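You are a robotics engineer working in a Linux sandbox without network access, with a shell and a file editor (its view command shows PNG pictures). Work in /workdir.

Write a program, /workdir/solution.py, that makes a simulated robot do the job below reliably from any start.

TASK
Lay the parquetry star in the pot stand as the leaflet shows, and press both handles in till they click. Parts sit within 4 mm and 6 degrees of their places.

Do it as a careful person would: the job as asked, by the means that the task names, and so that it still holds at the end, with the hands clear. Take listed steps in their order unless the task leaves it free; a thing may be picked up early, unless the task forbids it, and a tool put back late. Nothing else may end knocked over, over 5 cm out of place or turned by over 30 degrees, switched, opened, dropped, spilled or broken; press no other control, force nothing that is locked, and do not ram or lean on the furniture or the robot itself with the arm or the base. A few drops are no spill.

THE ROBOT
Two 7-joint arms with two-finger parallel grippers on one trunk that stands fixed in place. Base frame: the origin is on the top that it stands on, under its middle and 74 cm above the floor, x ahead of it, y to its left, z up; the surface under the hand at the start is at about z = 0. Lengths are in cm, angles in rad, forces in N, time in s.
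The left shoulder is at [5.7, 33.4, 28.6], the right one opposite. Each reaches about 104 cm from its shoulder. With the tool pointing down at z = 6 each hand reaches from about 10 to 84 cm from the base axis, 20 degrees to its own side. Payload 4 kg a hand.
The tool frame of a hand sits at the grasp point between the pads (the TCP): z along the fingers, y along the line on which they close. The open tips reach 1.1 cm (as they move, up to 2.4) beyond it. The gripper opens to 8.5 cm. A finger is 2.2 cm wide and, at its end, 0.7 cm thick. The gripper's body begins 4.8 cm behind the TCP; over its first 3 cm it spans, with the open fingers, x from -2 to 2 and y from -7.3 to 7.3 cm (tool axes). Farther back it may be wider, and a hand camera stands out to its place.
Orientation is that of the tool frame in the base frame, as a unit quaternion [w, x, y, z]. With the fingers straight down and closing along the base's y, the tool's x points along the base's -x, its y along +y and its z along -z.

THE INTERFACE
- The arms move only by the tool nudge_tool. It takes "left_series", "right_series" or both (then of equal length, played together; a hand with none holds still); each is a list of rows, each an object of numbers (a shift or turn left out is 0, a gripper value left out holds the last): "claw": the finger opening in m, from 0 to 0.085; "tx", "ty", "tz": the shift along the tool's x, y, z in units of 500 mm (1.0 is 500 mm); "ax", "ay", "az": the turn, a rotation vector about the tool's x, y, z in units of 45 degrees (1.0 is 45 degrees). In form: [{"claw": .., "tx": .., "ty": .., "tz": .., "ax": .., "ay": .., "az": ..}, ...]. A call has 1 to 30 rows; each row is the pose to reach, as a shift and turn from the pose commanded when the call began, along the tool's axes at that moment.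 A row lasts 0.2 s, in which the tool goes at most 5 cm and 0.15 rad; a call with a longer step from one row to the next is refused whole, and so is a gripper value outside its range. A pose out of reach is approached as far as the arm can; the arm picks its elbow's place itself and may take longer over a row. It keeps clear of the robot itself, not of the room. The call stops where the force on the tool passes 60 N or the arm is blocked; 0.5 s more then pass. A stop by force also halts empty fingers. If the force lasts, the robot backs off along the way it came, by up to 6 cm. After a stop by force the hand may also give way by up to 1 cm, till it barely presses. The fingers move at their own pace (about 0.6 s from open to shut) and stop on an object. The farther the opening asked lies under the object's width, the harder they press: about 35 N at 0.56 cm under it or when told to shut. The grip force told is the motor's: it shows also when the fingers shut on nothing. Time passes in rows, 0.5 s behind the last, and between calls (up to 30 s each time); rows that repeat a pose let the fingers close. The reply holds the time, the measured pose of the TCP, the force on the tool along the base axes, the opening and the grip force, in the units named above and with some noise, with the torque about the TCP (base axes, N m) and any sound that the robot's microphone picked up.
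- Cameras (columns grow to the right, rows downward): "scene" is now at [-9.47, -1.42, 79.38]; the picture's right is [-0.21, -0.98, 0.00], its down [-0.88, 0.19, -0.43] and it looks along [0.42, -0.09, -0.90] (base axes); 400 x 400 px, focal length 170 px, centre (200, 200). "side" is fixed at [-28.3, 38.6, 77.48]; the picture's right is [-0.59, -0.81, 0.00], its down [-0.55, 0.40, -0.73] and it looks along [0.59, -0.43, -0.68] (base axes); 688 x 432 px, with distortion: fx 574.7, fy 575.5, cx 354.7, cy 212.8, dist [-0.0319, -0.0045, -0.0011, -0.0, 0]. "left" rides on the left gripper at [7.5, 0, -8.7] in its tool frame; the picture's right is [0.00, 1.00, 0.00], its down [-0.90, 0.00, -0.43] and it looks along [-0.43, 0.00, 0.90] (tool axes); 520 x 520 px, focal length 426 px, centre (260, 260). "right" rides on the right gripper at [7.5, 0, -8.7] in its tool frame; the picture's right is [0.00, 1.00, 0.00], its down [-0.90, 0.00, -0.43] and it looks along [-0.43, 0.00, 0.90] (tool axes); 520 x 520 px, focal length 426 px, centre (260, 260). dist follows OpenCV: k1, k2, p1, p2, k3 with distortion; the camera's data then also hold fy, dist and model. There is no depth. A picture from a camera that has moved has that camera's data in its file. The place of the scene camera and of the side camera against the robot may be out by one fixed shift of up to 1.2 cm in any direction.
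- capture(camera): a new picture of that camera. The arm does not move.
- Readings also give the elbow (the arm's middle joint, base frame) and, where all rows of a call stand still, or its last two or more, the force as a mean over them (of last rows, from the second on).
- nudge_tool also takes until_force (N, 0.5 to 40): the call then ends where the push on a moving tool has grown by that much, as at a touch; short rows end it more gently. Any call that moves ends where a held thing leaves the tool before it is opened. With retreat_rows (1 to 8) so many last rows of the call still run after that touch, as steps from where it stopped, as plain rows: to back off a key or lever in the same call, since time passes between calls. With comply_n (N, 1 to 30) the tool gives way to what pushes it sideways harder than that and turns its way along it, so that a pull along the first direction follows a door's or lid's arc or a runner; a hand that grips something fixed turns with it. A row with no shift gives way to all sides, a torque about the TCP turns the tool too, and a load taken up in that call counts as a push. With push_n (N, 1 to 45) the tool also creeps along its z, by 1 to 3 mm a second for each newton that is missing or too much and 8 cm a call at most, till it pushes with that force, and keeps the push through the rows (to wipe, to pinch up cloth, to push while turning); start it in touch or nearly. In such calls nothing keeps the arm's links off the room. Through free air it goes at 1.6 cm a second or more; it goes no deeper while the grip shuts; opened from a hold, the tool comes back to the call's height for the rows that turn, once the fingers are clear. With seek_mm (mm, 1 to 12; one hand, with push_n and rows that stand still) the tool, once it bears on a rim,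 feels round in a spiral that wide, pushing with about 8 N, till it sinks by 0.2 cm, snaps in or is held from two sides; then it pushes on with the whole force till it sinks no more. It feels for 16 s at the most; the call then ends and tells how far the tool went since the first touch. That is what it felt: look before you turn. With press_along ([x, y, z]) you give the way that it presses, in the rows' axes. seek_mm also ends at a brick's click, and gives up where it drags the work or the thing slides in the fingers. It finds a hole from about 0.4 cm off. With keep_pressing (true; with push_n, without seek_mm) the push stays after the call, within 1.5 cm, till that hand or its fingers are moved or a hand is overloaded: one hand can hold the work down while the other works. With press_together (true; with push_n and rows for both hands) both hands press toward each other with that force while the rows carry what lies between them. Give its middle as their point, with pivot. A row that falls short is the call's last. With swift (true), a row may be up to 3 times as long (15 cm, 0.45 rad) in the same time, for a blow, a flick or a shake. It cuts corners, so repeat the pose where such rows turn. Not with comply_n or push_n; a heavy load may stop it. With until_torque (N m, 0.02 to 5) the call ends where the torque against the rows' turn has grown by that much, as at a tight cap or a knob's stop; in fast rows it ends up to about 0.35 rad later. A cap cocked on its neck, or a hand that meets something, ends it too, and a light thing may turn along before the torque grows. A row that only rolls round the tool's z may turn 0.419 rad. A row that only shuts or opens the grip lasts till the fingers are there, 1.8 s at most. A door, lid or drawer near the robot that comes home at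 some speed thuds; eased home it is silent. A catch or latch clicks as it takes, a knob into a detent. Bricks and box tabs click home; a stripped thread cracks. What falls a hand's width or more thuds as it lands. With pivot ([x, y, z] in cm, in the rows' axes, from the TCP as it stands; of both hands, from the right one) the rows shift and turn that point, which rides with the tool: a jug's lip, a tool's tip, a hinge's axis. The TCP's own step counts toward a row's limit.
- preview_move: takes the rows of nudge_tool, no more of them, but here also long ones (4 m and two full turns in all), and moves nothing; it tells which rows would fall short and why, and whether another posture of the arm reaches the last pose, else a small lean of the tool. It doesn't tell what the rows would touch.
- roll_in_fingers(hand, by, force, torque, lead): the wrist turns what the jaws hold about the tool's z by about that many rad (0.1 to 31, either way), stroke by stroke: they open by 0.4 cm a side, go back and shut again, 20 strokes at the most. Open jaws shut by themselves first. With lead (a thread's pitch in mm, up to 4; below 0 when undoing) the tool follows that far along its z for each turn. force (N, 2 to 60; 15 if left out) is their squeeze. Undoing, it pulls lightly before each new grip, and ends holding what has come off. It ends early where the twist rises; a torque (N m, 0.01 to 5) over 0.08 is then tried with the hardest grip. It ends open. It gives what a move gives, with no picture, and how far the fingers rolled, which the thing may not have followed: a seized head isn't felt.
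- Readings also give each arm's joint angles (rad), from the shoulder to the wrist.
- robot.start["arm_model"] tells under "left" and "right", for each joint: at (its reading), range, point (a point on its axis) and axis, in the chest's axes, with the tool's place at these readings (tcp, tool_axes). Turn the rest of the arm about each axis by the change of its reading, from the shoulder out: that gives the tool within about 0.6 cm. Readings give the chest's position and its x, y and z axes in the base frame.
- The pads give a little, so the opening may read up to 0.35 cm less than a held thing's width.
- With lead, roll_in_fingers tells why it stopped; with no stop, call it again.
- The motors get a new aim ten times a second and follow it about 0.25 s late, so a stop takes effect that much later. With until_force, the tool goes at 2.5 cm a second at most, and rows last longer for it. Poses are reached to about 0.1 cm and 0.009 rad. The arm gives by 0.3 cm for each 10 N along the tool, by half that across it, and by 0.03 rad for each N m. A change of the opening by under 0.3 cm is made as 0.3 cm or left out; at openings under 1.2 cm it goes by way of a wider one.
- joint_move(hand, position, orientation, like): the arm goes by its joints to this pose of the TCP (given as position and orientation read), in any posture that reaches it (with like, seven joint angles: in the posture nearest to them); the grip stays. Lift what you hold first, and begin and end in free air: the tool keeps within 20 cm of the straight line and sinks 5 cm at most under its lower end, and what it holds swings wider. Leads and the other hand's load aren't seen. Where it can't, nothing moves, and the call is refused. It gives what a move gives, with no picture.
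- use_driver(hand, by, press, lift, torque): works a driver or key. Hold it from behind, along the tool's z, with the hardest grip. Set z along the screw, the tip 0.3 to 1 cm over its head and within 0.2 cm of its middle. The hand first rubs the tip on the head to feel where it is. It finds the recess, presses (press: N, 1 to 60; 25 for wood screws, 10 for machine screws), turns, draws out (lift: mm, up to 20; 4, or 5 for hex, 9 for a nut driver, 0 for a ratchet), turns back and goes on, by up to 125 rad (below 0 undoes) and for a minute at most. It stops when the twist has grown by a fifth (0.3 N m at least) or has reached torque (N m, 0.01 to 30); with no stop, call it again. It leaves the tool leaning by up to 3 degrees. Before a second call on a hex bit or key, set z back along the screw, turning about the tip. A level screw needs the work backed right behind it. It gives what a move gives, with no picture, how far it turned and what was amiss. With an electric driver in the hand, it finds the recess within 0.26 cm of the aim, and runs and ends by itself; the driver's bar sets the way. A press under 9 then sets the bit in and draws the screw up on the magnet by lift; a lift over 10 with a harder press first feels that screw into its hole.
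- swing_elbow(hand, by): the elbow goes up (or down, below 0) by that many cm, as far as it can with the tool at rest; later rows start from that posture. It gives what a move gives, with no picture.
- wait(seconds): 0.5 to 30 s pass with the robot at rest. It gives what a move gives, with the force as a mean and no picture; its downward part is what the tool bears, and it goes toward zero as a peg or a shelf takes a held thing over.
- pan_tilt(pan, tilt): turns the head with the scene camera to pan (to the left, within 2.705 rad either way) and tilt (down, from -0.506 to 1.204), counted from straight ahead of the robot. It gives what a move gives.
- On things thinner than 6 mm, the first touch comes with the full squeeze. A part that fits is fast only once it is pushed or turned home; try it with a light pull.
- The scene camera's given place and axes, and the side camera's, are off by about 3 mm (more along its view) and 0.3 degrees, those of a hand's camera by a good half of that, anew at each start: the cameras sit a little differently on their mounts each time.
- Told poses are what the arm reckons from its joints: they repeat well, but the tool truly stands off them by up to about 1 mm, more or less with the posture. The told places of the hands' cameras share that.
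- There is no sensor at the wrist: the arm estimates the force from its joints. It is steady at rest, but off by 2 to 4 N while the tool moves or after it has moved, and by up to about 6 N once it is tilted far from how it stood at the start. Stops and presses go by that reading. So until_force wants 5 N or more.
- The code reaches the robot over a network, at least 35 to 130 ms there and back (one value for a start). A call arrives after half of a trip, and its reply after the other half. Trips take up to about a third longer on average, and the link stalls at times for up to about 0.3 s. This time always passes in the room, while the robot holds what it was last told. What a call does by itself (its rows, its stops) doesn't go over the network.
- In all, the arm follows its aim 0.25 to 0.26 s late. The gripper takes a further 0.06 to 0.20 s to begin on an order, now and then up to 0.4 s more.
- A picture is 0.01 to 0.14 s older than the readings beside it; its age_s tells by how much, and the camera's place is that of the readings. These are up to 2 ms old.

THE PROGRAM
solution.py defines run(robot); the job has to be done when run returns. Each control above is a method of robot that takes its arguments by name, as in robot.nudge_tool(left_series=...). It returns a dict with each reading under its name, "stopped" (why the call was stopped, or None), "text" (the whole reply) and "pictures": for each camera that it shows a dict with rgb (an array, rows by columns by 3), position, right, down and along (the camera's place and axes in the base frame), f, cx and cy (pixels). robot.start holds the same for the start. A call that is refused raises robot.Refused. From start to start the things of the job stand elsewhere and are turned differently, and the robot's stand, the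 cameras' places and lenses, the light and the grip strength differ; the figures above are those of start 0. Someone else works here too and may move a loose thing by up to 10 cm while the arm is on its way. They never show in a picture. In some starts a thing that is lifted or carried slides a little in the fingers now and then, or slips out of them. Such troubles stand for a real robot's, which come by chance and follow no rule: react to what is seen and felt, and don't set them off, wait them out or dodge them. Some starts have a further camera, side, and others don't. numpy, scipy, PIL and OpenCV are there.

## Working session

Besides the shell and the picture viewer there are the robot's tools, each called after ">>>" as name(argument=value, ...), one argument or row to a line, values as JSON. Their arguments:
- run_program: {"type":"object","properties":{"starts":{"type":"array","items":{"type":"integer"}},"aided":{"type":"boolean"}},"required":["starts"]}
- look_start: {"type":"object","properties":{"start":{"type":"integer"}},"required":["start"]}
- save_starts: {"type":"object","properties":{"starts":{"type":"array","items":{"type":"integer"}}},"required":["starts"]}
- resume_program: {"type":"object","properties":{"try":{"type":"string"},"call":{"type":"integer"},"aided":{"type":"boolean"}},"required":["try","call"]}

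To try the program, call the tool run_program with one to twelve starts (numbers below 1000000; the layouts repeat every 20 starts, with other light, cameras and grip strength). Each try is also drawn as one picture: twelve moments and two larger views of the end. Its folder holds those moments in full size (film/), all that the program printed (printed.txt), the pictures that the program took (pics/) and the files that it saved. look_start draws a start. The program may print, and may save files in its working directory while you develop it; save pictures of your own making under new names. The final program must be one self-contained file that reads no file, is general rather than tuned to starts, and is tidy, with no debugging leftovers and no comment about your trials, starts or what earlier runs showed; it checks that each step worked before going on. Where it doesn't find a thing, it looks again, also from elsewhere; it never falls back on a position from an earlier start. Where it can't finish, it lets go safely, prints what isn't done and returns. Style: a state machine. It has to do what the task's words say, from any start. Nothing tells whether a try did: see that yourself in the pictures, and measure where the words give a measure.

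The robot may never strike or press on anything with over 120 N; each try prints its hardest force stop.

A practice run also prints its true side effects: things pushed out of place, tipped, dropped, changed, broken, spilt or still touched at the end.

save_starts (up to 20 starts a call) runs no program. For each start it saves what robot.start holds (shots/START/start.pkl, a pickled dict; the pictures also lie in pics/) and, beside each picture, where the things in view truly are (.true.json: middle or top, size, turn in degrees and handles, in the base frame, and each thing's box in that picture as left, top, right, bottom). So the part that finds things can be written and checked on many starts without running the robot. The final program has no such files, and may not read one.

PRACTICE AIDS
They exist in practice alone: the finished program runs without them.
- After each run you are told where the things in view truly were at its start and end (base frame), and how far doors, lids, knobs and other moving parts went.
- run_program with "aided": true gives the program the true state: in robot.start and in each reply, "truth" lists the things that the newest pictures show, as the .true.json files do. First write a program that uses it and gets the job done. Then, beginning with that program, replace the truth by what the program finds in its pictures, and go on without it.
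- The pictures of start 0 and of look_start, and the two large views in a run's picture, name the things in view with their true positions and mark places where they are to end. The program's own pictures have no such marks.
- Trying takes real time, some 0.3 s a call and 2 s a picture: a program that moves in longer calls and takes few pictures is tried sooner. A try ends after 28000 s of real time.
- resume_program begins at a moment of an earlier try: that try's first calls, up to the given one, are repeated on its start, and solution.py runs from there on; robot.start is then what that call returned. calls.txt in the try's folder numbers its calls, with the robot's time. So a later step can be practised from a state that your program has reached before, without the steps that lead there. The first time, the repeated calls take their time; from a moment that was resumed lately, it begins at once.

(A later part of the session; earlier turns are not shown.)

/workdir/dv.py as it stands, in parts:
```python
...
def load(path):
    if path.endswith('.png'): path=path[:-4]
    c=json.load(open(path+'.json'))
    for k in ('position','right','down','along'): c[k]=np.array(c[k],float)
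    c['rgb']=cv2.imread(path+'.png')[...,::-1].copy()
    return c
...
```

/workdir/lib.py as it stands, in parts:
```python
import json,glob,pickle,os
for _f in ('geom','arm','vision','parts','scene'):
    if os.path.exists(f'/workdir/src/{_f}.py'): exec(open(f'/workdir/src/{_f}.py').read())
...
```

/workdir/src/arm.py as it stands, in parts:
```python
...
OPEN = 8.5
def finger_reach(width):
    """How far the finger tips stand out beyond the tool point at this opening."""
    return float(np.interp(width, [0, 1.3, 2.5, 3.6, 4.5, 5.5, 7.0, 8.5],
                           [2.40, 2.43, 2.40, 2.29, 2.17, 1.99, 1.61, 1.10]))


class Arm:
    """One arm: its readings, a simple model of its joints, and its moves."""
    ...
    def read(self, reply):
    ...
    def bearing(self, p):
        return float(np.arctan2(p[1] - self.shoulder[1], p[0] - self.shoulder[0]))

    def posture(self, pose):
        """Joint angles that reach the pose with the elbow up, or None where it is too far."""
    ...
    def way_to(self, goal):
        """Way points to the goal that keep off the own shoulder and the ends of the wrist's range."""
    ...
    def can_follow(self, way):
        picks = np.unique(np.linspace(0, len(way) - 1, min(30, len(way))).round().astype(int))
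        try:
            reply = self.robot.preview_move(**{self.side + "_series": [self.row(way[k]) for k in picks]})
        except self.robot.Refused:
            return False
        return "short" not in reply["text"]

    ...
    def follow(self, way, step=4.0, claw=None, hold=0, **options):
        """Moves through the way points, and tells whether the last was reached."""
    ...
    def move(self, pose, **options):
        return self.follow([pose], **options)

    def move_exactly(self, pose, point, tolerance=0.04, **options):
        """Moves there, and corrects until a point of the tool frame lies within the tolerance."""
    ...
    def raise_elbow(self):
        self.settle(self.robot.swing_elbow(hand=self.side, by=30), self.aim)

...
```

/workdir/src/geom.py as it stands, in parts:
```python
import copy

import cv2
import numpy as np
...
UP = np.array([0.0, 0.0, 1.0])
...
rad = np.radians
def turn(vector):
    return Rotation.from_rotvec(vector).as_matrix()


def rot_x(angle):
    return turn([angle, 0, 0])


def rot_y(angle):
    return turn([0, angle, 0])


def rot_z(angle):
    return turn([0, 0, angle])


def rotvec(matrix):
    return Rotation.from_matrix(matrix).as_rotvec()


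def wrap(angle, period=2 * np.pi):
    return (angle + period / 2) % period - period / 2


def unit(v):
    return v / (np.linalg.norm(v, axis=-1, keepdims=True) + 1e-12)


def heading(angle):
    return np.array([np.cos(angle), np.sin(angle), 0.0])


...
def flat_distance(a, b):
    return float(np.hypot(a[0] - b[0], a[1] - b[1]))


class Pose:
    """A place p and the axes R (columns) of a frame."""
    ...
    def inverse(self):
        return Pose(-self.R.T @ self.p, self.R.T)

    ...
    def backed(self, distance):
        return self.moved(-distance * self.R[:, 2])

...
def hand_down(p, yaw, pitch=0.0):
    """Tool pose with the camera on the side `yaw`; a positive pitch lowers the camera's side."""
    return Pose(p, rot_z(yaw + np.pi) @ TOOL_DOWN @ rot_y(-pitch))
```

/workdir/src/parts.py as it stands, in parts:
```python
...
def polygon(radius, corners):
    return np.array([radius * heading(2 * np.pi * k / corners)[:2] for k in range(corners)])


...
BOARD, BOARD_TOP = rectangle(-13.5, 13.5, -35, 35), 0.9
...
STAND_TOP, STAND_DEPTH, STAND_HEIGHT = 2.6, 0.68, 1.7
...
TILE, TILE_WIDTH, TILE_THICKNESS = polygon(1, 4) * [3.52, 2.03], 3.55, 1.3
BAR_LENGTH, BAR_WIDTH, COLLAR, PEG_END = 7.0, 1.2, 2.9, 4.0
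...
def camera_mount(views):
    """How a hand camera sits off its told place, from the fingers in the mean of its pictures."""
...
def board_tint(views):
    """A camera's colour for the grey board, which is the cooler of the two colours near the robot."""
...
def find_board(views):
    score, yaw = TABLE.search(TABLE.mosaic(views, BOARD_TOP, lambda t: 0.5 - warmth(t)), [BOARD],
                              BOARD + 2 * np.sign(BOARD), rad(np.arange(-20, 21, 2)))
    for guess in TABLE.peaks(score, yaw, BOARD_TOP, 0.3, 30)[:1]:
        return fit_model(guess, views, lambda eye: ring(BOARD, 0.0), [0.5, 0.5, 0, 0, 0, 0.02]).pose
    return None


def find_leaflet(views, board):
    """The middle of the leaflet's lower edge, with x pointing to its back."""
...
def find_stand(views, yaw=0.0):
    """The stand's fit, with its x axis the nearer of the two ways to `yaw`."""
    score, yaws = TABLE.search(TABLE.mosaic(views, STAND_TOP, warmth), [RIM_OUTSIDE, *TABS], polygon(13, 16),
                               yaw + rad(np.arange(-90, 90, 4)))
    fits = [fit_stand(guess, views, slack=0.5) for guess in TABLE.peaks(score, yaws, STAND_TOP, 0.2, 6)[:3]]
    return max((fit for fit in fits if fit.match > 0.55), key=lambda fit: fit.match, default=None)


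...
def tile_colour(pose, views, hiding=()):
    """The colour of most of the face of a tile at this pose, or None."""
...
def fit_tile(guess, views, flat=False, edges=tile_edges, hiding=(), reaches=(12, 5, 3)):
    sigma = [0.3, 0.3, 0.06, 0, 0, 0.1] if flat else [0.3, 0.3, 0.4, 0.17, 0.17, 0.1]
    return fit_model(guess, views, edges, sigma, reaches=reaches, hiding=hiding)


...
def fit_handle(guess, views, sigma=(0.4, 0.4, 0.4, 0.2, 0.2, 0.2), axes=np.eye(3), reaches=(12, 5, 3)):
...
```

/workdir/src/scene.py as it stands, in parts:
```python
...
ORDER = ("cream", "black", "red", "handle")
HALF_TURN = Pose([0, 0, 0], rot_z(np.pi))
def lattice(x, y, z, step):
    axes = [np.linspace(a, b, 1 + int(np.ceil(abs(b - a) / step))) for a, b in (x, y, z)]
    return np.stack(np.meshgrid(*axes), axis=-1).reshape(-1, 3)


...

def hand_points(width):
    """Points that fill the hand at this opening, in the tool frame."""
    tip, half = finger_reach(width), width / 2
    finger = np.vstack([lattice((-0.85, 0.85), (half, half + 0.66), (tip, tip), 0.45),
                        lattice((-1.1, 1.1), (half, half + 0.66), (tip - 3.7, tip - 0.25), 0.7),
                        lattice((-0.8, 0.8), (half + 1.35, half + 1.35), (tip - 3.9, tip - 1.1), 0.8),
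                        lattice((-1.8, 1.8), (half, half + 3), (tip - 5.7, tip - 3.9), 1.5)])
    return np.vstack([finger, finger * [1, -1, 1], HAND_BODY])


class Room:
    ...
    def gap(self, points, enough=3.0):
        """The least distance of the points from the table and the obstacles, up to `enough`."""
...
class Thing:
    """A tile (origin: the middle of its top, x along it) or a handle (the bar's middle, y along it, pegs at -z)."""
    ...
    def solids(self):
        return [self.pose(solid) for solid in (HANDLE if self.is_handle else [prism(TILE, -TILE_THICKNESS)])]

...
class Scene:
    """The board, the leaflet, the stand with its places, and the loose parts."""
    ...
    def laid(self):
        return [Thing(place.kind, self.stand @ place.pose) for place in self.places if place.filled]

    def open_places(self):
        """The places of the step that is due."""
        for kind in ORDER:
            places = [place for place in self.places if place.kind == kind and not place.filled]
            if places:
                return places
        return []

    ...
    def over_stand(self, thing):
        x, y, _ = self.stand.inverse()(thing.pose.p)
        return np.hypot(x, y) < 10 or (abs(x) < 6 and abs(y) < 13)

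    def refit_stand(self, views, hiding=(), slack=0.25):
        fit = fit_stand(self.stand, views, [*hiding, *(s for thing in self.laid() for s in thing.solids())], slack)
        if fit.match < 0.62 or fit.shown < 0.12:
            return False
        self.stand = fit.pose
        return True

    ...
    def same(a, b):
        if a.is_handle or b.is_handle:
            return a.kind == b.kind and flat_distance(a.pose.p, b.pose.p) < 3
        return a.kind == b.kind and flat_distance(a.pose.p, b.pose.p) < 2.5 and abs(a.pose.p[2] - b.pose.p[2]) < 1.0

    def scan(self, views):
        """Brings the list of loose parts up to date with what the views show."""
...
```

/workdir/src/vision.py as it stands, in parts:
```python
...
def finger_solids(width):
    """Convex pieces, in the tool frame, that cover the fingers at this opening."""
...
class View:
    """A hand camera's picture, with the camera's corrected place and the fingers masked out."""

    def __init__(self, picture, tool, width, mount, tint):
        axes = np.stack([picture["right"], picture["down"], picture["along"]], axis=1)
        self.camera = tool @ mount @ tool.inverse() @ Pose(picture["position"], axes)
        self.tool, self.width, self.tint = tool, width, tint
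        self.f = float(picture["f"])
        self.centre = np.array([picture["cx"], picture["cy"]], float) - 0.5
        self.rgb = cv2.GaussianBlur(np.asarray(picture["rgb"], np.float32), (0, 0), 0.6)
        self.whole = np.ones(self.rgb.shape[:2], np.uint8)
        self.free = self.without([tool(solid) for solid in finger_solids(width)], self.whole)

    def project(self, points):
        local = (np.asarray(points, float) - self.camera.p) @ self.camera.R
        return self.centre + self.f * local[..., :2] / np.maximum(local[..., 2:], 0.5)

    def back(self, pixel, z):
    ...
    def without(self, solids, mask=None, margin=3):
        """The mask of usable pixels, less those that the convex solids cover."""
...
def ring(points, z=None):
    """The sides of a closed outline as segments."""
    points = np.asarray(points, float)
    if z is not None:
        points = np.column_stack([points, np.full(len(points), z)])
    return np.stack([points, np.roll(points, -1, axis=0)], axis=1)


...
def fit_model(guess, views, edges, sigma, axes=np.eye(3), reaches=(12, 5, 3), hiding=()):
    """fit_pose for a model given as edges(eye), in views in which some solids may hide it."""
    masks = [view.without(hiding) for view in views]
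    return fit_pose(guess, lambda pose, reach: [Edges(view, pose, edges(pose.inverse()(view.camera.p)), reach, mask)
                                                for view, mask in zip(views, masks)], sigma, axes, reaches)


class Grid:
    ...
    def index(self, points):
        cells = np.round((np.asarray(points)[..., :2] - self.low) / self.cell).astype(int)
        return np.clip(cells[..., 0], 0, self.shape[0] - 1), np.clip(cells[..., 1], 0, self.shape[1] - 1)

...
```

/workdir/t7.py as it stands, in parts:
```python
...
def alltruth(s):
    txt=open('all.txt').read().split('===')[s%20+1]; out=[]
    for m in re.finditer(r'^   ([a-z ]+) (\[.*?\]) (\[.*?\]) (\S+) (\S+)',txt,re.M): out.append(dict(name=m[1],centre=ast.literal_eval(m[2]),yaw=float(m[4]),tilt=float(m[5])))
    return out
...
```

```bash
cd /workdir && cat > src/plan.py <<'EOF'


# ---------------------------------------------------------------- choosing grips and places

class Grip:
    """A way to hold a part: the tool's pose in the part's frame, and the finger openings."""

    def __init__(self, tool, width, opening, cost=0.0, fits=True):
        self.tool, self.width, self.opening, self.cost = tool, width, opening, cost
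        self.fits = fits


def tile_grips():
    """By the top of two opposite sides, so that the finger tips stay above the tiles already laid."""
    return [Grip(hand_down(slide * heading(yaw) + (finger_reach(TILE_WIDTH) - depth) * UP, yaw), TILE_WIDTH, opening, cost)
            for yaw in rad([30, -30, 150, -150])
            for slide, depth, opening, cost in ((0, 0.5, 4.7, 0), (0, 0.5, 4.1, 0.5), (0, 0.35, 4.3, 1.5),
                                                (0.7, 0.5, 4.1, 2), (-0.7, 0.5, 4.1, 2))]


def handle_grips():
    """By the bar's ends, which leaves the pegs free to be fitted; or across the bar, only to move it."""
    grips = []
    for side in (0, np.pi):
        for slant in (55, 62, 70):
            R = hand_down([0, 0, 0], side, -rad(slant)).R
            grips.append(Grip(Pose(-R @ [0.5, 0, finger_reach(BAR_LENGTH) - 0.22], R), BAR_LENGTH, 8.3, abs(slant - 62) / 40))
        for slant in (0, 50, -50, 70, -70, 90, -90, 110, -110, 130, -130):
            R = rot_y(rad(slant)) @ hand_down([0, 0, 0], side + np.pi / 2).R
            for depth, opening in ((0.4, 2.8), (0.2, 2.2)):
                grips.append(Grip(Pose(-R[:, 2] * (finger_reach(BAR_WIDTH) - depth), R), BAR_WIDTH, opening,
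                                  2 - 4 * depth, fits=False))
    return grips


TILE_GRIPS, HANDLE_GRIPS = tile_grips(), handle_grips()


class Task:
    """One part's trip: the arm, the grip, and its place in the stand or a spot to put it down."""

    def __init__(self, cost, arm, thing, grip, place=None, goal=None):
        self.cost, self.arm, self.thing, self.grip, self.place, self.goal = cost, arm, thing, grip, place, goal
        self.hold = grip.tool.inverse()

    def grasp(self):
        return self.thing.pose @ self.grip.tool

    def tool_for(self, pose):
        """The tool's pose that puts the held part at this pose."""
        return pose @ self.hold.inverse()


class Planner:
    def __init__(self, scene, arms):
        self.scene, self.arms = scene, arms
        self.refused = set()

    def strain(self, arm, tool):
        return max(arm.strain(tool), arm.strain(tool.moved(8 * UP)))

    def grasps(self, thing, room):
        """The tasks, without a goal yet, by which the part can be taken up; the best first."""
        tasks = []
        for grip in HANDLE_GRIPS if thing.is_handle else TILE_GRIPS:
            tool = thing.pose @ grip.tool
            lean = np.pi - tool.tilt
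            arms = [(self.strain(arm, tool), arm) for arm in self.arms if (arm, thing, grip) not in self.refused]
            if lean > rad(75 if thing.is_handle and grip.fits else 42) or not any(s < np.inf for s, _ in arms):
                continue
            shut, wide, spare = (room.gap(tool(hand_points(w))) for w in (grip.width, grip.opening, grip.opening + 0.8))
            way_in = room.gap(np.vstack([tool.backed(d)(hand_points(grip.opening)) for d in (1, 3, 6)]))
            if min(shut + 0.05, wide, way_in) > 0.06:
                cost = grip.cost + (spare < 0.06) + (0 if grip.fits else 2 * lean)
                tasks += [Task(strain + cost, arm, thing, grip) for strain, arm in arms if strain < np.inf]
        return sorted(tasks, key=lambda task: task.cost)

    def fittings(self, task, places, room):
        """The ways in which the task's grip can bring its part to one of the places."""
        ways = []
        for place in places if task.grip.fits else ():
            for pose in (place.pose, place.pose @ HALF_TURN):
                goal = self.scene.stand @ pose
                tool = task.tool_for(goal.moved((0 if task.thing.is_handle else 0.8) * UP))
                strain = self.strain(task.arm, tool)
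                if (strain < np.inf and (task.arm, place, round(tool.yaw)) not in self.refused
                        and room.gap(tool(hand_points(task.grip.opening))) > 0.1):
                    ways.append(Task(task.cost + strain, task.arm, task.thing, task.grip, place, pose))
        return ways

    def direct(self, things, places):
        """The best task that brings one of the parts to one of the places; places with few ways go first."""
        ways = []
        for thing in things:
            room = self.scene.room(without=thing)
            for task in self.grasps(thing, room)[:8]:
                task.cost += 3 * thing.failures + 0.01 * flat_distance(thing.pose.p, self.scene.stand.p)
                ways += self.fittings(task, places, room)
        arms = {place: len({way.arm for way in ways if way.place is place}) for place in places}
        return min(ways, key=lambda way: way.cost + 1.5 * arms[way.place], default=None)

    def spots(self, near, room):
        """Free, level spots on the board or the table, the nearest first."""
        points = lattice((20, 41), (-39, 39), (0, 0), 3) + [0, self.scene.board.p[1], 0]
        patch = ring(np.vstack([polygon(5.5, 12), polygon(3, 6), polygon(0.5, 3)]), 0.0)[:, 0]
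        for p in sorted(points, key=lambda p: flat_distance(p, near)):
            levels = self.scene.level(p + patch)
            if np.ptp(levels) == 0 and levels[0] <= BOARD_TOP and room.gap(p + patch + (levels[0] + 0.8) * UP) > 0.7:
                yield p + levels[0] * UP

    def set_aside(self, task, places):
        """The task with a free spot for its goal, from which the part can then be brought to one of the places."""
        thing, room = task.thing, self.scene.room(without=task.thing)
        tool, ways = task.grasp(), []
        for count, p in enumerate(self.spots(thing.pose.p, room)):
            for yaw in rad(np.arange(0, 360, 45)):
                if thing.is_handle:
                    poses = [Pose(p + 0.65 * UP, rot_z(yaw) @ rot_y(side * np.pi / 2)) for side in (-1, 1)]
                    goal = min(poses, key=lambda pose: task.tool_for(pose).R[2, 2])
                else:
                    goal = Pose(p + TILE_THICKNESS * UP, rot_z(yaw))
                tool = task.tool_for(goal.moved(0.2 * UP))
                cost = self.strain(task.arm, tool)
                if cost > 1.5 or room.gap(tool(hand_points(task.grip.width + 0.8))) < 0.05:
                    continue
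                later = Thing(thing.kind, goal)
                onward = [way.cost for first in self.grasps(later, room)[:4] for way in self.fittings(first, places, room)]
                if onward or not places:
                    ways.append((cost + min(onward, default=0) + 0.1 * count, goal))
            if ways and min(cost for cost, _ in ways) < 0.6 + 0.25 * count:
                break
        if not ways:
            return None
        aside = Task(task.cost, task.arm, thing, task.grip, goal=min(ways, key=lambda way: way[0])[1])
        aside.hold = task.hold
        return aside

    def detour(self, things, places):
        """A task that moves one of the parts to where it can be taken better."""
        for thing in sorted(things, key=lambda thing: thing.failures):
            for task in self.grasps(thing, self.scene.room(without=thing))[:3]:
                aside = self.set_aside(task, places)
                if aside:
                    return aside
        return None

    def next_task(self):
        scene = self.scene
        places = scene.open_places()
        due = [thing for thing in scene.loose if thing.kind == places[0].kind]
        strays = [thing for thing in scene.loose if scene.over_stand(thing)]
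        if strays:
            return (self.direct([thing for thing in strays if thing in due], places) if len(strays) == 1 else None
                    ) or self.detour(strays, [])
        neighbours = [thing for thing in scene.loose if thing not in due
                      and any(flat_distance(thing.pose.p, other.pose.p) < 8 for other in due)]
        return self.direct(due, places) or self.detour(due, places) or self.detour(neighbours, [])
EOF
cat > src/job.py <<'EOF'


# ---------------------------------------------------------------- the job

class Job:
    """A state machine: each state is a method that returns the next state."""

    STEP_LIMIT, SURVEY_LIMIT = 420, 7

    def __init__(self, robot):
        self.robot = robot
        self.arms = [Arm(robot, side) for side in ("left", "right")]
        self.scene = Scene(self.arms)
        self.planner = Planner(self.scene, self.arms)
        self.task = None
        self.holding = False
        self.surveys = 0

    def run(self):
        state = self.survey
        for _ in range(self.STEP_LIMIT):
            if state == self.finish:
                break
            state = state()
        self.finish()

    # ------------------------------------------------------------ moving about

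    def park(self, arm):
        side = np.sign(arm.shoulder[1]) * rad(55)
        pose = hand_down(arm.shoulder * [1, 1, 0] + 33 * heading(side) + 32 * UP, side)
        return flat_distance(arm.pose.p, pose.p) < 1 or self.travel(arm, pose, claw=OPEN, lowest=32)

    def travel(self, arm, goal, claw=None, lowest=0.0):
        """Goes to the goal over everything that is in the way, as low as that allows."""
        points = hand_points(max(arm.width, claw or 0))
        if self.holding and arm is self.task.arm:
            points = np.vstack([points, self.task.hold(self.task.thing.points())])
        for attempt in range(3):
            way = arm.way_to(goal)
            for height in np.arange(max(lowest, min(way[0].p[2], goal.p[2])), 42, 1.0):
                raised = [pose.moved(max(0.0, height - pose.p[2]) * UP) for pose in way]
                if self.clear(raised, points, height):
                    break
            if arm.can_follow(raised + [goal]):
                return arm.follow(raised + [goal], claw=claw)
            if attempt == 0:
                arm.raise_elbow()
            lowest = height + 8 * attempt
        return False

    def clear(self, way, points, height):
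        if self.scene.stand is None:
            return height >= 32
        return self.scene.room().gap(np.vstack([pose(points) for pose in way]), 1.0) > 0.9

    def take_over(self, arm):
        """Gets the other arm out of this one's way."""
        return all(self.park(other) for other in self.arms if other is not arm)

    def overview(self, arm, p, height=17.0):
        """A view of the point from above, turned as little as the arm allows, or None."""
        poses = [hand_down(p * [1, 1, 0] + z * UP, arm.aim.yaw + turned) for z in (height, height + 8)
                 for turned in rad([0, 45, -45, 90, -90, 135, -135, 180])]
        room = self.scene.room()
        for pose in poses:
            if arm.strain(pose) < 1.2 and room.gap(pose(hand_points(OPEN))) > 1 and self.travel(arm, pose, claw=OPEN):
                return arm.look()
        return None

    def nearest_arm(self, p):
        """The arm that is best placed over the point; the one at work if it can reach it."""
        def cost(arm):
            return arm.strain(hand_down(p * [1, 1, 0] + 8 * UP, arm.bearing(p))) + 0.5 * (arm.pose.p[2] > 28)
        return min(self.arms, key=cost)

    # ------------------------------------------------------------ states

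    def survey(self):
        """Sweeps both hand cameras over the table and finds everything on it."""
        scene = self.scene
        if self.surveys == self.SURVEY_LIMIT:
            return self.finish
        shift = np.array([(0, 0, 0), (4, 8, -2), (-3, -5, -3), (7, 3, 2)][self.surveys % 4])
        self.surveys += 1
        self.planner.refused.clear()
        views = []
        for arm, stations in zip(self.arms, ((52, 36, 20, 4), (-58, -42, -26, -10))):
            self.take_over(arm)
            own = [arm.look() for y in stations
                   if self.travel(arm, hand_down(shift + (37, y, 33), 0.0, rad(-15)), claw=OPEN, lowest=33)]
            if own and arm.tint is None:
                mount, match = camera_mount(own)
                if match < 0.6:
                    return self.survey
                arm.mount, arm.tint = mount, board_tint(own)
                own = [view.corrected(arm.mount, arm.tint) for view in own]
            views += own
        scene.board = scene.board or find_board(views)
        scene.leaflet = scene.leaflet or (scene.board and find_leaflet(views, scene.board))
        stand = scene.leaflet and find_stand(views, scene.stand.yaw if scene.stand else 0.0)
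        if not stand:
            return self.survey
        scene.stand = stand.pose
        scene.scan(views)
        return self.choose

    def choose(self):
        if any(place.kind == "handle" and place.filled and not place.clicked and place.nudges < 3
               for place in self.scene.places):
            return self.press
        if not self.scene.open_places():
            return self.review
        self.task = self.planner.next_task()
        return self.approach if self.task else self.survey

    def approach(self):
        """Looks at the part closely from two sides, since it may have been moved."""
        task, scene = self.task, self.scene
        arm, thing, grasp = task.arm, task.thing, task.grasp()
        self.take_over(arm)
        room = scene.room()
        aside = [grasp.backed(11).moved(6 * s * thing.pose.R[:, 1]) for s in (1, -1, 0)]
        first = min(aside, key=lambda pose: arm.strain(pose) + 9 * (room.gap(pose(hand_points(OPEN))) < 1.5)
                    + 2 * (pose is aside[2]))
        if not self.travel(arm, first, claw=OPEN):
            return self.refuse
        views = [arm.look()]
        if not self.travel(arm, grasp.backed(5), claw=max(task.grip.opening, 6.0)):
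            return self.refuse
        views.append(arm.look())
        scene.scan(views)
        seen = [other for other in scene.loose if scene.same(other, thing)]
        if not seen:
            return self.search
        moved = seen[0].pose
        thing.pose = min((moved, moved @ HALF_TURN), key=lambda pose: np.linalg.norm(rotvec(pose.R @ thing.pose.R.T)))
        scene.loose[scene.loose.index(seen[0])] = thing
        usable = any(t.arm is arm and t.grip is task.grip for t in self.planner.grasps(thing, scene.room(without=thing)))
        shift = np.linalg.norm(task.grasp().p - grasp.p) + 5 * np.linalg.norm(rotvec(task.grasp().R @ grasp.R.T))
        if usable and shift < 3.5:
            return self.pick
        thing.failures += 0.2
        return self.choose

    def refuse(self):
        """Notes a grip that the arm could not get to."""
        self.planner.refused.add((self.task.arm, self.task.thing, self.task.grip))
        self.task.thing.failures += 0.3
        return self.choose

    def search(self):
        """Looks around where a part was last, after it has been moved or has slipped."""
        arm, thing = self.task.arm, self.task.thing
        self.holding = False
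        view = self.overview(arm, thing.pose.p, 22.0)
        if view is None:
            return self.survey
        self.scene.refit_stand([view])
        self.scene.scan([view])
        return self.choose

    def pick(self):
        task = self.task
        arm, grip, grasp = task.arm, task.grip, task.grasp()
        if not (arm.move(grasp.backed(2.5), claw=grip.opening) and arm.can_follow([grasp])):
            return self.refuse
        if arm.move_exactly(grasp, [0, 0, 2], 0.06, until_force=12):
            arm.grip(grip.width - 0.6)
            self.holding = abs(arm.width - grip.width) < 0.3
        if self.holding and arm.move(arm.aim.moved(2.5 * UP), step=1.0) and self.still_held():
            self.scene.loose.remove(task.thing)
            return self.carry if task.place else self.put_aside
        task.thing.failures += 1
        self.let_go(grip.opening)
        return self.search

    def still_held(self):
        arm = self.task.arm
        self.task.thing.pose = arm.pose @ self.task.hold
        return abs(arm.width - self.task.grip.width) < 0.3

    def let_go(self, opening):
        arm = self.task.arm
        arm.grip(opening)
        self.holding = False
        arm.move(arm.aim.backed(4), step=1.5)

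    def lost(self):
        """The part has left the fingers."""
        self.still_held()
        self.holding = False
        self.task.arm.move(self.task.arm.aim.moved(3 * UP))
        return self.search

    def measure_hold(self, view):
        """Finds how the part sits in the fingers, and tells whether it is there."""
        task = self.task
        guess = view.tool @ task.hold
        if task.thing.is_handle:
            fit = fit_handle(guess, [view], (0.2, 0.04, 0.15, 0.02, 0.12, 0.02), view.tool.R)
        else:
            fit = fit_model(guess, [view], tile_edges, (0.2, 0.03, 0.1, 0.015, 0.04, 0.01), view.tool.R)
        if fit.match > 0.55:
            task.hold = view.tool.inverse() @ fit.pose
        return self.still_held() and fit.match > 0.55

    def carry(self):
        task = self.task
        arm, goal = task.arm, self.scene.stand @ task.goal
        hover = task.tool_for(goal.moved((2.6 if not task.thing.is_handle else 2.8) * UP))
        arrived = self.travel(arm, hover)
        if not self.still_held():
            return self.lost
        if not arrived:
            self.planner.refused.add((arm, task.place, round(hover.yaw)))
            return self.put_aside
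        return self.align

    def align(self):
        """Sees the held part and the stand in one picture."""
        task, scene = self.task, self.scene
        view = task.arm.look()
        if not self.measure_hold(view):
            return self.put_aside if self.still_held() else self.lost
        if not scene.refit_stand([view], task.thing.solids()):
            return self.put_aside
        tool = task.tool_for(scene.stand @ task.goal)
        if np.linalg.norm(rotvec(task.hold.R @ task.grip.tool.R)) > 0.2 or task.arm.strain(tool) == np.inf:
            return self.put_aside
        return self.insert if task.thing.is_handle else self.lay

    def put_aside(self):
        """Sets the held part down on a free spot."""
        task, scene = self.task, self.scene
        if task.place:
            task.thing.failures += 0.5
            task = self.task = self.planner.set_aside(task, []) or task
        if task.place:
            return self.finish
        arm = task.arm
        arrived = self.travel(arm, task.tool_for(task.goal.moved(2.5 * UP)))
        if not self.still_held():
            return self.lost
        if arrived:
            self.measure_hold(arm.look())
            arm.move(task.tool_for(task.goal.moved(0.1 * UP)), until_force=7)
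        else:
            arm.move(arm.aim.moved(-arm.aim.p[2] * UP), until_force=7)
        self.still_held()
        self.let_go(min(OPEN, task.grip.width + 1.0))
        scene.loose.append(task.thing)
        return self.choose

    def lay(self):
        """Lowers the tile a little outside its place, slides it in against its neighbours and lets it go."""
        task, scene = self.task, self.scene
        arm, opening = task.arm, TILE_WIDTH + 0.7
        outward = unit(scene.stand.R @ task.goal.p * [1, 1, 0]) * (task.thing.kind != "cream")
        over_rim = (STAND_DEPTH + 0.15) * UP
        if not arm.move(task.tool_for((scene.stand @ task.goal).moved(over_rim + 0.9 * outward)), until_force=8):
            return self.withdraw
        view = arm.look()
        if not (self.measure_hold(view) and scene.refit_stand([view], task.thing.solids(), slack=0.1)):
            return self.withdraw
        goal, room = scene.stand @ task.goal, scene.room()
        fingers = np.vstack([hand_points(TILE_WIDTH), hand_points(opening)])
        drop = next((z for z in np.arange(0.08, 1.1, 0.02) if room.gap(task.tool_for(goal.moved(z * UP))(fingers)) > 0.14), None)
        if drop is None:
            return self.withdraw
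        level = max(drop, over_rim[2]) * UP
        if not (arm.follow([task.tool_for(goal.moved(level + d * outward)) for d in (0.9, 0)], step=0.3)
                and arm.move_exactly(task.tool_for(goal.moved(drop * UP)), task.hold.p, step=0.3)):
            return self.withdraw
        self.still_held()
        self.let_go(opening)
        return self.check

    def withdraw(self):
        """Lifts the part off its place after a try that did not work."""
        task = self.task
        task.arm.move(task.arm.aim.moved(2.5 * UP), step=1.0)
        if not self.still_held():
            return self.lost
        task.thing.failures += 0.5
        return self.align if task.thing.failures % 1.5 < 1 else self.put_aside

    def seated(self, place, views):
        """Whether the views show the right tile lying flat in this place."""
        pose = self.scene.stand @ place.pose
        flat = fit_tile(pose, views, flat=True, edges=tile_top_edges, reaches=(6, 4, 3))
        off = pose.inverse() @ flat.pose
        self.note = (flat.match, off.p, off.yaw)
        return (flat.match > 0.6 and np.hypot(*off.p[:2]) < 0.35 and abs(off.yaw) < rad(4.5)
                and tile_colour(flat.pose, views) == place.kind)

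    def check(self):
        """Looks whether the tile has dropped into its place."""
        task, scene = self.task, self.scene
        arm, place = task.arm, task.place
        arm.move(arm.aim.moved(6 * UP), claw=OPEN)
        views = [arm.look()]
        place.filled = True
        scene.refit_stand(views)
        if self.seated(place, views):
            return self.choose
        place.filled = False
        return self.search

    def insert(self):
        """Feeds the handle's pegs into the holes of a tab."""
        task, scene = self.task, self.scene
        arm, pegs = task.arm, [0, 0, -PEG_END]
        arm.heard = ""

        def above(height):
            return task.tool_for((scene.stand @ task.goal).moved(height * UP))

        free = PEG_END - COLLAR
        if not arm.move(above(free + 0.7), step=1.0):
            return self.withdraw
        view = arm.look()
        if not (self.measure_hold(view) and scene.refit_stand([view], task.thing.solids(), slack=0.1)
                and arm.move_exactly(above(free + 0.25), task.hold(pegs), step=0.5)):
            return self.withdraw
        arm.move(above(0.1), until_force=6, step=0.15)
        if not self.still_held():
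            return self.lost
        if task.thing.pose.p[2] - (scene.stand @ task.goal).p[2] > 0.5:
            return self.withdraw
        self.let_go(OPEN)
        task.place.filled = True
        task.place.clicked = "snap" in arm.heard or "click" in arm.heard
        return self.choose

    def press(self):
        """Presses on the middle of a handle's bar with shut fingers, ever harder till it clicks."""
        scene = self.scene
        place = next(p for p in scene.places if p.kind == "handle" and p.filled and not p.clicked and p.nudges < 3)
        place.nudges += 1
        seat = scene.stand @ place.pose
        arm, yaw = min(((arm, yaw) for arm in self.arms for yaw in (0, np.pi)), key=lambda option: option[0].strain(
            seat @ hand_down(3 * UP, option[1])) + 0.3 * (option[0].pose.p[2] > 28))
        self.take_over(arm)
        if not self.travel(arm, seat @ hand_down(9 * UP, yaw), claw=OPEN):
            return self.choose
        view = arm.look()
        scene.refit_stand([view])
        seat = scene.stand @ place.pose
        fit = fit_handle(seat, [view], (0.1, 0.1, 0.15, 0.03, 0.03, 0.02))
        if fit.match < 0.55 or np.linalg.norm(fit.pose.p - seat.p) > 0.6:
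            place.filled, place.nudges = False, 0
            return self.survey
        touch = Pose(fit.pose.p, seat.R) @ hand_down((finger_reach(0) + BAR_WIDTH / 2) * UP, yaw)
        arm.heard = ""
        arm.move(touch.moved(1.5 * UP), claw=0, hold=4)
        rest = arm.force[2]
        arm.move(touch.moved(-0.5 * UP), until_force=6, step=0.2)
        pushed = arm.aim
        for _ in range(14):
            place.clicked = "snap" in arm.heard or "click" in arm.heard
            if place.clicked or abs(arm.force[2] - rest) > 50 or touch.p[2] - arm.pose.p[2] > 0.8:
                break
            arm.aim, pushed = pushed, pushed.moved(-0.2 * UP)
            arm.move(pushed, hold=1)
        arm.move(touch.moved(4 * UP), step=1.0)
        return self.choose

    def review(self):
        return self.finish

    def finish(self):
        if self.holding:
            self.task.arm.move(self.task.arm.aim.moved(-self.task.arm.aim.p[2] * UP), until_force=7)
            self.let_go(OPEN)
        for arm in self.arms:
            self.park(arm)
        places = self.scene.places
        missing = [f"{sum(p.kind == kind and not p.filled for p in places)} {kind} not in place"
                   for kind in ORDER if any(p.kind == kind and not p.filled for p in places)]
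        missing += ["a handle did not click" for p in places if p.kind == "handle" and p.filled and not p.clicked]
        print("Not done: " + "; ".join(missing) if missing else "The star is laid and both handles have clicked.")


def run(robot):
    Job(robot).run()
EOF
python - <<'EOF'
s=open('/workdir/src/vision.py').read()
a=s.index('    def __init__(self, picture'); b=s.index('    def project')
s=s[:a]+'''    def __init__(self, picture, tool, width, mount, tint):
        axes = np.stack([picture["right"], picture["down"], picture["along"]], axis=1)
        self.camera = tool @ mount @ tool.inverse() @ Pose(picture["position"], axes)
        self.picture, self.tool, self.width, self.tint = picture, tool, width, tint
        self.f = float(picture["f"])
        self.centre = np.array([picture["cx"], picture["cy"]], float) - 0.5
        self.rgb = cv2.GaussianBlur(np.asarray(picture["rgb"], np.float32), (0, 0), 0.6)
        self.whole = np.ones(self.rgb.shape[:2], np.uint8)
        self.free = self.without([tool(solid) for solid in finger_solids(width)], self.whole)

    def corrected(self, mount, tint):
        return View(self.picture, self.tool, self.width, mount, tint)

'''+s[b:]
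open('/workdir/src/vision.py','w').write(s)
EOF
cat > src/dbg.py <<'EOF'


import pickle, time, traceback
np.set_printoptions(precision=2, suppress=True, linewidth=200)
LOG, LOOKS = [], []
class Spy:
    def __init__(s, r): s.r = r; s.start = r.start; s.Refused = r.Refused; s.n = 0; s.truth = []; s.t = 0; s.events = []
    def __getattr__(s, n):
        def f(**k):
            s.n += 1
            try: d = getattr(s.r, n)(**k)
            except s.Refused as e:
                LOG.append(f'    [{s.n}] {n} REFUSED {str(e)[:160]}'); raise
            T = d.get('truth')
            if T is not None: s.truth = T.get('things', []) if isinstance(T, dict) else T
            s.t = d.get('time_s', s.t)
            if n == 'preview_move':
                if 'short' in d['text']: LOG.append(f'    [{s.n}] preview {d["text"][:260]!r}')
            elif d.get('stopped') or d.get('heard'): LOG.append(f'    [{s.n}] {n} stopped={d.get("stopped")} heard={d.get("heard")} F={d.get("left_force")} {d.get("right_force")}')
            return d
        return f
def terr(spy, kind, pose):
    P = pose([0, 0, -1.7 if kind == 'handle' else -.65]); T = [t for t in spy.truth if kind in t['name']]
    if not T: return ''
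    t = min(T, key=lambda t: flat_distance(P, t['centre']))
    yaw = np.degrees(pose.yaw if kind != 'handle' else np.arctan2(pose.R[1, 1], pose.R[0, 1]) + np.pi / 2)
    return f"err {P - t['centre']} yaw {wrap(yaw - t['yaw'], 180):.1f} tilt {np.degrees(pose.tilt):.1f}/{t['tilt']}"
def run(robot):
    spy = Spy(robot); job = Job(spy); cur = ['']; t0 = time.time()
    for arm in job.arms:
        def look(arm=arm, old=arm.look):
            v = old(); LOOKS.append(dict(n=spy.n, side=arm.side, tool=(arm.pose.p, arm.pose.R), width=arm.width, state=cur[0], truth=spy.truth, cam=np.array(v.picture['position']),
                kind=job.task and job.task.thing.kind, pose=job.task and (job.task.thing.pose.p, job.task.thing.pose.R), hold=job.task and (job.task.hold.p, job.task.hold.R),
                stand=job.scene.stand and (job.scene.stand.p, job.scene.stand.R), filled=[p.filled for p in job.scene.places], place=job.task and job.task.place and job.scene.places.index(job.task.place))); return v
        arm.look = look
    names = [n for n in 'survey choose approach refuse search pick lost carry align put_aside lay withdraw check insert press review nudge settle relocate shove'.split() if hasattr(job, n)]
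    for n in names:
        def st(n=n, old=getattr(job, n)):
            cur[0] = n; c0 = time.process_time(); job.note = ''; k = len(LOG); n0 = spy.n
            nxt = old(); t = job.task; info = ''
            if n == 'survey': info = ' '.join(f'{k}:{sum(x.kind == k for x in job.scene.loose)}' for k in ORDER)
            elif n == 'choose' and t and nxt.__name__ == 'approach': info = f'{t.thing.kind} {t.thing.pose.p} {t.arm.side} w{t.grip.width}/{t.grip.opening} cost {t.cost:.1f} -> {job.scene.places.index(t.place) if t.place else t.goal.p} q3 {t.arm.joints[2]:.2f}'
            elif n in ('approach', 'align'): info = terr(spy, t.thing.kind, t.thing.pose)
            if n in ('align', 'lay', 'insert'): d = t.hold @ t.grip.tool; info += f' hold {t.hold.p - t.grip.tool.inverse().p} {np.degrees(rotvec(d.R))} stand {job.scene.stand.p} {np.degrees(job.scene.stand.yaw):.1f}'
            if n == 'check': info = terr(spy, t.thing.kind, job.scene.stand @ t.place.pose)
            LOG.insert(k, f'{n0:4d} {spy.t:5.0f}s {n}>{nxt.__name__} {info} {job.note} cpu {time.process_time() - c0:.1f}')
            return nxt
        st.__name__ = n; setattr(job, n, st)
    try: job.run()
    except Exception: LOG.append(traceback.format_exc()); print(LOG[-1][-700:])
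    open('log.txt', 'w').write('\n'.join(LOG) + '\n')
    S = job.scene; pk = lambda p: p and (p.p, p.R)
    pickle.dump(dict(looks=LOOKS, cams={a.side: (pk(a.mount), a.tint) for a in job.arms}, board=pk(S.board), leaflet=pk(S.leaflet)), open('looks.pkl', 'wb'))
    from collections import Counter
    print(f'{spy.t:.0f}s sim {time.time() - t0:.0f}s real', {k: v for k, v in Counter(l.split()[2].split('>')[0] for l in LOG if l[:4].strip().isdigit()).items() if k not in ('choose', 'carry', 'align', 'check')})
EOF
cat > build.sh <<'EOF'
#!/bin/sh
cd /workdir/src && cat geom.py arm.py vision.py parts.py scene.py plan.py job.py $1 > ../solution.py && cd .. && python -c "import solution"
EOF
chmod +x build.sh; ./build.sh dbg.py; sed -i "s/'parts','scene')/'parts','scene','plan')/" lib.py
cat > t13.py <<'EOF'
from t7 import *
class R:
    def __init__(s,k): s.start=pickle.load(open(f'shots/{k}/start.pkl','rb'))
def hpose(c,yaw,tilt):
    R=rot_z(rad(yaw))@rot_y(rad(tilt)); return Pose(np.array(c)+R[:,2]*1.7,R)
for s in range(20):
    T=alltruth(s); r=R(s); arms=[Arm(r,h) for h in('left','right')]; S=Scene(arms); t0=time.time()
    st=[t for t in T if 'stand' in t['name']][0]['centre']; S.stand=Pose([*st[:2],2.6]); S.board=Pose([*st[:2],.9])
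    L=[t for t in T if 'leaf' in t['name']]; S.leaflet=Pose([*L[0]['centre'][:2],0],rot_z(rad(L[0]['yaw']+90)))@Pose([-9.65,0,0]) if L else Pose([st[0]+19,st[1],0])
    for t in T:
        if 'diamond' in t['name']: S.loose.append(Thing(t['name'].split()[0],Pose(np.array(t['centre'])+[0,0,.65 if t['tilt']==0 else 1.0],rot_z(rad(t['yaw'])))))
        if 'handle' in t['name']: S.loose.append(Thing('handle',hpose(t['centre'],t['yaw'],t['tilt'])))
    P=Planner(S,arms); out=[]; mx=0
    for k in range(25):
        if not S.open_places(): break
        t1=time.time(); t=P.next_task(); mx=max(mx,time.time()-t1)
        if t is None: out.append('NONE '+str([(x.kind,x.pose.p) for x in S.loose if x.kind==S.open_places()[0].kind])); break
        if t.place: t.place.filled=True; S.loose.remove(t.thing)
        else: t.thing.pose=t.goal
        if t.cost>1.2 or not t.place or t.thing.is_handle: out.append(f"{t.thing.kind[0]}{t.arm.side[0].upper()}{t.cost:.1f}{'' if t.place else '*'}")
    print(s,len(T),' '.join(out),round(mx,1))
EOF
python t13.py
```

```text
0 16 hR1.3 hR0.7* hL1.4 5.9
1 16 hL1.4 NONE [('handle', array([ 27.81, -43.17,   0.62]))] 2.2
2 16 hR0.2* hL0.4 hR0.4* hL1.5 5.0
3 16 hL1.5 NONE [('handle', array([ 28.93, -44.88,   0.57]))] 2.1
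4 16 hR1.9 hR0.0* hL0.2 2.2
5 16 hL0.4 hR0.2* hR0.3 2.1
6 16 NONE [('cream', array([ 18.2 , -38.7 ,   2.25]))] 0.6
7 16 hR0.0* hL0.5 hL0.2* hR1.7 6.7
8 16 hL1.5 hR1.2 1.8
9 16 hL1.2 NONE [('handle', array([ 28.3 , -31.08,   0.6 ]))] 1.9
10 16 hL0.6 hR1.9 2.2
11 16 hL2.5* hL0.2 NONE [('handle', array([ 37.62, -36.17,   1.47]))] 2.0
12 16 hL0.5 hL1.7 2.3
13 16 hR0.2* hL0.3 hR0.4* hR1.7 7.6
14 16 hR1.8 hR0.2* hL0.3 2.2
15 16 hL0.2* hL0.2 hR3.0* hR1.7 5.7
16 16 hL0.4 hR0.5 2.0
17 16 hR0.3 hR1.3 2.1
18 16 hL1.0 hR1.8 1.9
19 16 hL0.5* hL0.3 hR0.4* hR0.3 2.1
```

```bash
cd /workdir && cat > t14.py <<'EOF'
exec(open('t13.py').read().split('for s in range')[0])
r=R(0); arms=[Arm(r,h) for h in('left','right')]
print(sorted({tuple([t for t in alltruth(s) if 'stand' in t['name']][0]['centre'][:2]) for s in range(20)}))
for st in((27,-15),(27,-5),(27,5),(32,-15),(32,-5),(32,5)):
    S=Scene(arms); S.stand=Pose([*st,2.6]); S.board=Pose([*st,.9]); S.leaflet=Pose([st[0]+17,st[1],0])
    for p in S.places: p.filled=True
    line=''
    for pl in S.places[-2:]:
        pl.filled=False; room=S.room(); pl.filled=True
        for side in(0,np.pi):
            line+=f"\n   seat{pl.pose.p[1]:+.0f} from {'-y' if side==0 else '+y'}: " if False else ' |'
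            for sl in(45,55,62,70):
                Rr=hand_down([0,0,0],side,-rad(sl)).R; tool=S.stand@pl.pose@Pose(-Rr@[.5,0,1.39],Rr)
                line+=' '+'/'.join('-' if a.strain(tool)==np.inf else f'{a.strain(tool):.1f}' for a in arms)+('x' if room.gap(tool(hand_points(8.3)))<.1 else '')
    print(st,line)
a=arms[0]
for yaw in(-14-30,-14+30,-14-150,-14+150):
    print(yaw,[ (a.posture(hand_down([18.2,-38.7,z],rad(yaw))),a.strain(hand_down([18.2,-38.7,z],rad(yaw)))) for z in(4,12)])
print(a.upper,a.fore,a.hand)
EOF
python t14.py
```

```text
[(27.0, -15.0), (27.0, -10.0), (27.0, -5.0), (32.0, -10.0), (32.0, -5.0), (32.0, 0.0), (32.0, 5.0)]
(27, -15)  | -/- -/- -/- -/- | 0.0/- 0.0/- 0.0/- 0.0/-x | 0.9/- -/- -/- -/-x | -/0.8 -/- -/- -/1.4
(27, -5)  | -/- -/- -/- -/0.9 | 0.0/- 0.0/- 0.0/- 0.0/-x | 0.8/- 0.9/- 1.0/- 1.4/-x | -/0.9 -/- -/- -/-
(27, 5)  | 0.9/- -/- -/- -/- | -/0.8 -/0.9 -/1.0 -/1.4x | -/0.0 -/0.0 -/0.0 -/0.0x | -/- -/- -/- 0.9/-
(32, -15)  | -/- -/- -/- -/- | 0.0/0.9 0.0/- 0.0/- 0.0/-x | 0.9/- -/1.3 -/1.0 -/0.8x | 0.0/0.8 0.1/0.8 1.0/1.0 0.8/-
(32, -5)  | -/- -/- -/0.9 -/0.8 | 0.0/0.8 0.0/0.8 0.0/0.8 0.0/-x | 0.8/0.0 0.8/0.1 1.0/1.0 -/0.8x | -/0.9 1.3/- 1.0/- 0.8/-
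(32, 5)  | 0.9/- -/1.3 -/1.0 -/0.8 | 0.0/0.8 0.1/0.8 1.0/1.0 0.8/-x | 0.8/0.0 0.8/0.0 0.8/0.0 -/0.0x | -/- -/- 0.9/- 0.8/-
-44 [(array([ 1.4 ,  1.38,  0.  ,  0.24,  0.  ,  1.52, -0.63]), 0.6295504205015143), (None, inf)]
16 [(array([ 1.4 ,  1.38,  0.  ,  0.24,  0.  ,  1.52, -1.68]), 0.7292515603080816), (None, inf)]
-164 [(array([1.4 , 1.38, 0.  , 0.24, 0.  , 1.52, 1.46]), 0.6715924182866698), (None, inf)]
136 [(array([1.4 , 1.38, 0.  , 0.24, 0.  , 1.52, 2.51]), 1.1604670044301715), (None, inf)]
42.09327499731994 31.449033371472645 30.95000807754337
```

```bash
cd /workdir && python - <<'EOF'
s=open('src/plan.py').read()
a=s.index('def tile_grips'); b=s.index('def handle_grips')
s=s[:a]+'''def tile_grips():
    """By the top of two opposite sides, so that the finger tips stay above the tiles already laid;
    or deeper and aslant, only to move a tile that is hard to reach."""
    grips, reach = [], finger_reach(TILE_WIDTH)
    for yaw in rad([30, -30, 150, -150]):
        for slide, depth, opening, cost in ((0, 0.5, 4.7, 0), (0, 0.5, 4.1, 0.5), (0, 0.35, 4.3, 1.5),
                                            (0.7, 0.5, 4.1, 2), (-0.7, 0.5, 4.1, 2)):
            grips.append(Grip(hand_down(slide * heading(yaw) + (reach - depth) * UP, yaw), TILE_WIDTH, opening, cost))
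        for pitch in rad([-30, -18, 18, 30]):
            tool = hand_down((abs(np.sin(pitch)) - 0.95) * UP, yaw, pitch).backed(reach)
            grips.append(Grip(tool, TILE_WIDTH, 4.6, fits=False))
    return grips


'''+s[b:]
s=s.replace("tool.moved(8 * UP)))","tool.moved(5 * UP)))")
s=s.replace('''    def grasps(self, thing, room):
        """The tasks, without a goal yet, by which the part can be taken up; the best first."""
        tasks = []
        for grip in HANDLE_GRIPS if thing.is_handle else TILE_GRIPS:
            tool = thing.pose @ grip.tool
            lean = np.pi - tool.tilt
            arms = [(self.strain(arm, tool), arm) for arm in self.arms if (arm, thing, grip) not in self.refused]
            if lean > rad(75 if thing.is_handle and grip.fits else 42) or not any(s < np.inf for s, _ in arms):
                continue
''','''    def grasps(self, thing, room, to_fit=False):
        """The tasks, without a goal yet, by which the part can be taken up; the best first."""
        tasks = []
        for grip in HANDLE_GRIPS if thing.is_handle else TILE_GRIPS:
            tool = thing.pose @ grip.tool
            lean = np.pi - tool.tilt
            if lean > rad(75 if thing.is_handle and grip.fits else 42) or (to_fit and not grip.fits):
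                continue
            arms = [(self.strain(arm, tool), arm) for arm in self.arms if (arm, thing, grip) not in self.refused]
            if not any(strain < np.inf for strain, _ in arms):
                continue
''')
s=s.replace("for task in self.grasps(thing, room)[:8]:","for task in self.grasps(thing, room, to_fit=True):\n                if any(way.thing is thing and way.arm is task.arm and way.cost < task.cost - 0.3 for way in ways):\n                    continue")
s=s.replace("for first in self.grasps(later, room)[:4] for way in self.fittings(first, places, room)]","for first in self.grasps(later, room, to_fit=True) if first.cost < 1.5\n                          for way in self.fittings(first, places, room)] if places else []")
open('src/plan.py','w').write(s)
s=open('src/scene.py').read()
s=s.replace("def hand_points(width):","@functools.cache\ndef hand_points(width):")
open('src/scene.py','w').write(s)
s=open('src/geom.py').read()
s=s.replace("import copy\n","import copy\nimport functools\n")
s=s.replace('''def rot_x(angle):
    return turn([angle, 0, 0])


def rot_y(angle):
    return turn([0, angle, 0])


def rot_z(angle):
    return turn([0, 0, angle])
''','''def rot_x(angle):
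    c, s = np.cos(angle), np.sin(angle)
    return np.array([[1, 0, 0], [0, c, -s], [0, s, c]])


def rot_y(angle):
    c, s = np.cos(angle), np.sin(angle)
    return np.array([[c, 0, s], [0, 1, 0], [-s, 0, c]])


def rot_z(angle):
    c, s = np.cos(angle), np.sin(angle)
    return np.array([[c, -s, 0], [s, c, 0], [0, 0, 1]])
''')
open('src/geom.py','w').write(s)
s=open('t13.py').read()
s=s.replace("out.append('NONE '+","g=[P.grasps(x,S.room(x)) for x in S.loose if x.kind==S.open_places()[0].kind][0]; out.append(f'NONE {len(g)} {len(list(P.spots([30,0],S.room())))} {[p.pose.p[1] for p in S.open_places()]} {st}'+")
open('t13.py','w').write(s)
EOF
python t13.py
```

```text
0 16 hR1.3 hR0.6* hL1.3 1.4
1 16 hL1.3 NONE 0 24 [np.float64(-9.81)] [32.0, -5.0, 1.8][('handle', array([ 27.81, -43.17,   0.62]))] 1.3
2 16 hR0.2* hL0.4 hR0.4* hL1.4 1.7
3 16 hL1.4 NONE 0 24 [np.float64(-9.81)] [32.0, -5.0, 1.8][('handle', array([ 28.93, -44.88,   0.57]))] 1.3
4 16 hR1.7 hR0.0* hL0.2 1.6
5 16 hL1.2 hR1.6 1.7
6 16 cL2.9 rR0.6* hR0.0* hL0.6 NONE 4 24 [np.float64(9.81)] [27.0, -15.0, 1.8][('handle', array([44.53,  9.67,  0.57]))] 7.5
7 16 hL1.7 hR0.0* hL0.4 1.3
8 16 hL1.4 hR1.2 1.4
9 16 hL1.2 NONE 0 24 [np.float64(-9.81)] [32.0, 5.0, 1.8][('handle', array([ 28.3 , -31.08,   0.6 ]))] 1.3
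10 16 hL0.6 hR1.7 1.1
11 16 hL1.4 hL2.5* hL1.3 1.5
12 16 hL0.4 hL1.6 1.1
13 16 hR0.2* hL0.3 hR0.4* hL1.5 1.1
14 16 hR1.7 hR0.2* hL0.3 1.2
15 16 hL1.7 hR3.0* hL0.4 1.4
16 16 hL0.3 hR0.5 1.5
17 16 hR0.3 hR1.3 1.2
18 16 hL0.9 hR1.6 1.1
19 16 hL2.1 hR0.4* hL0.4 1.3
```

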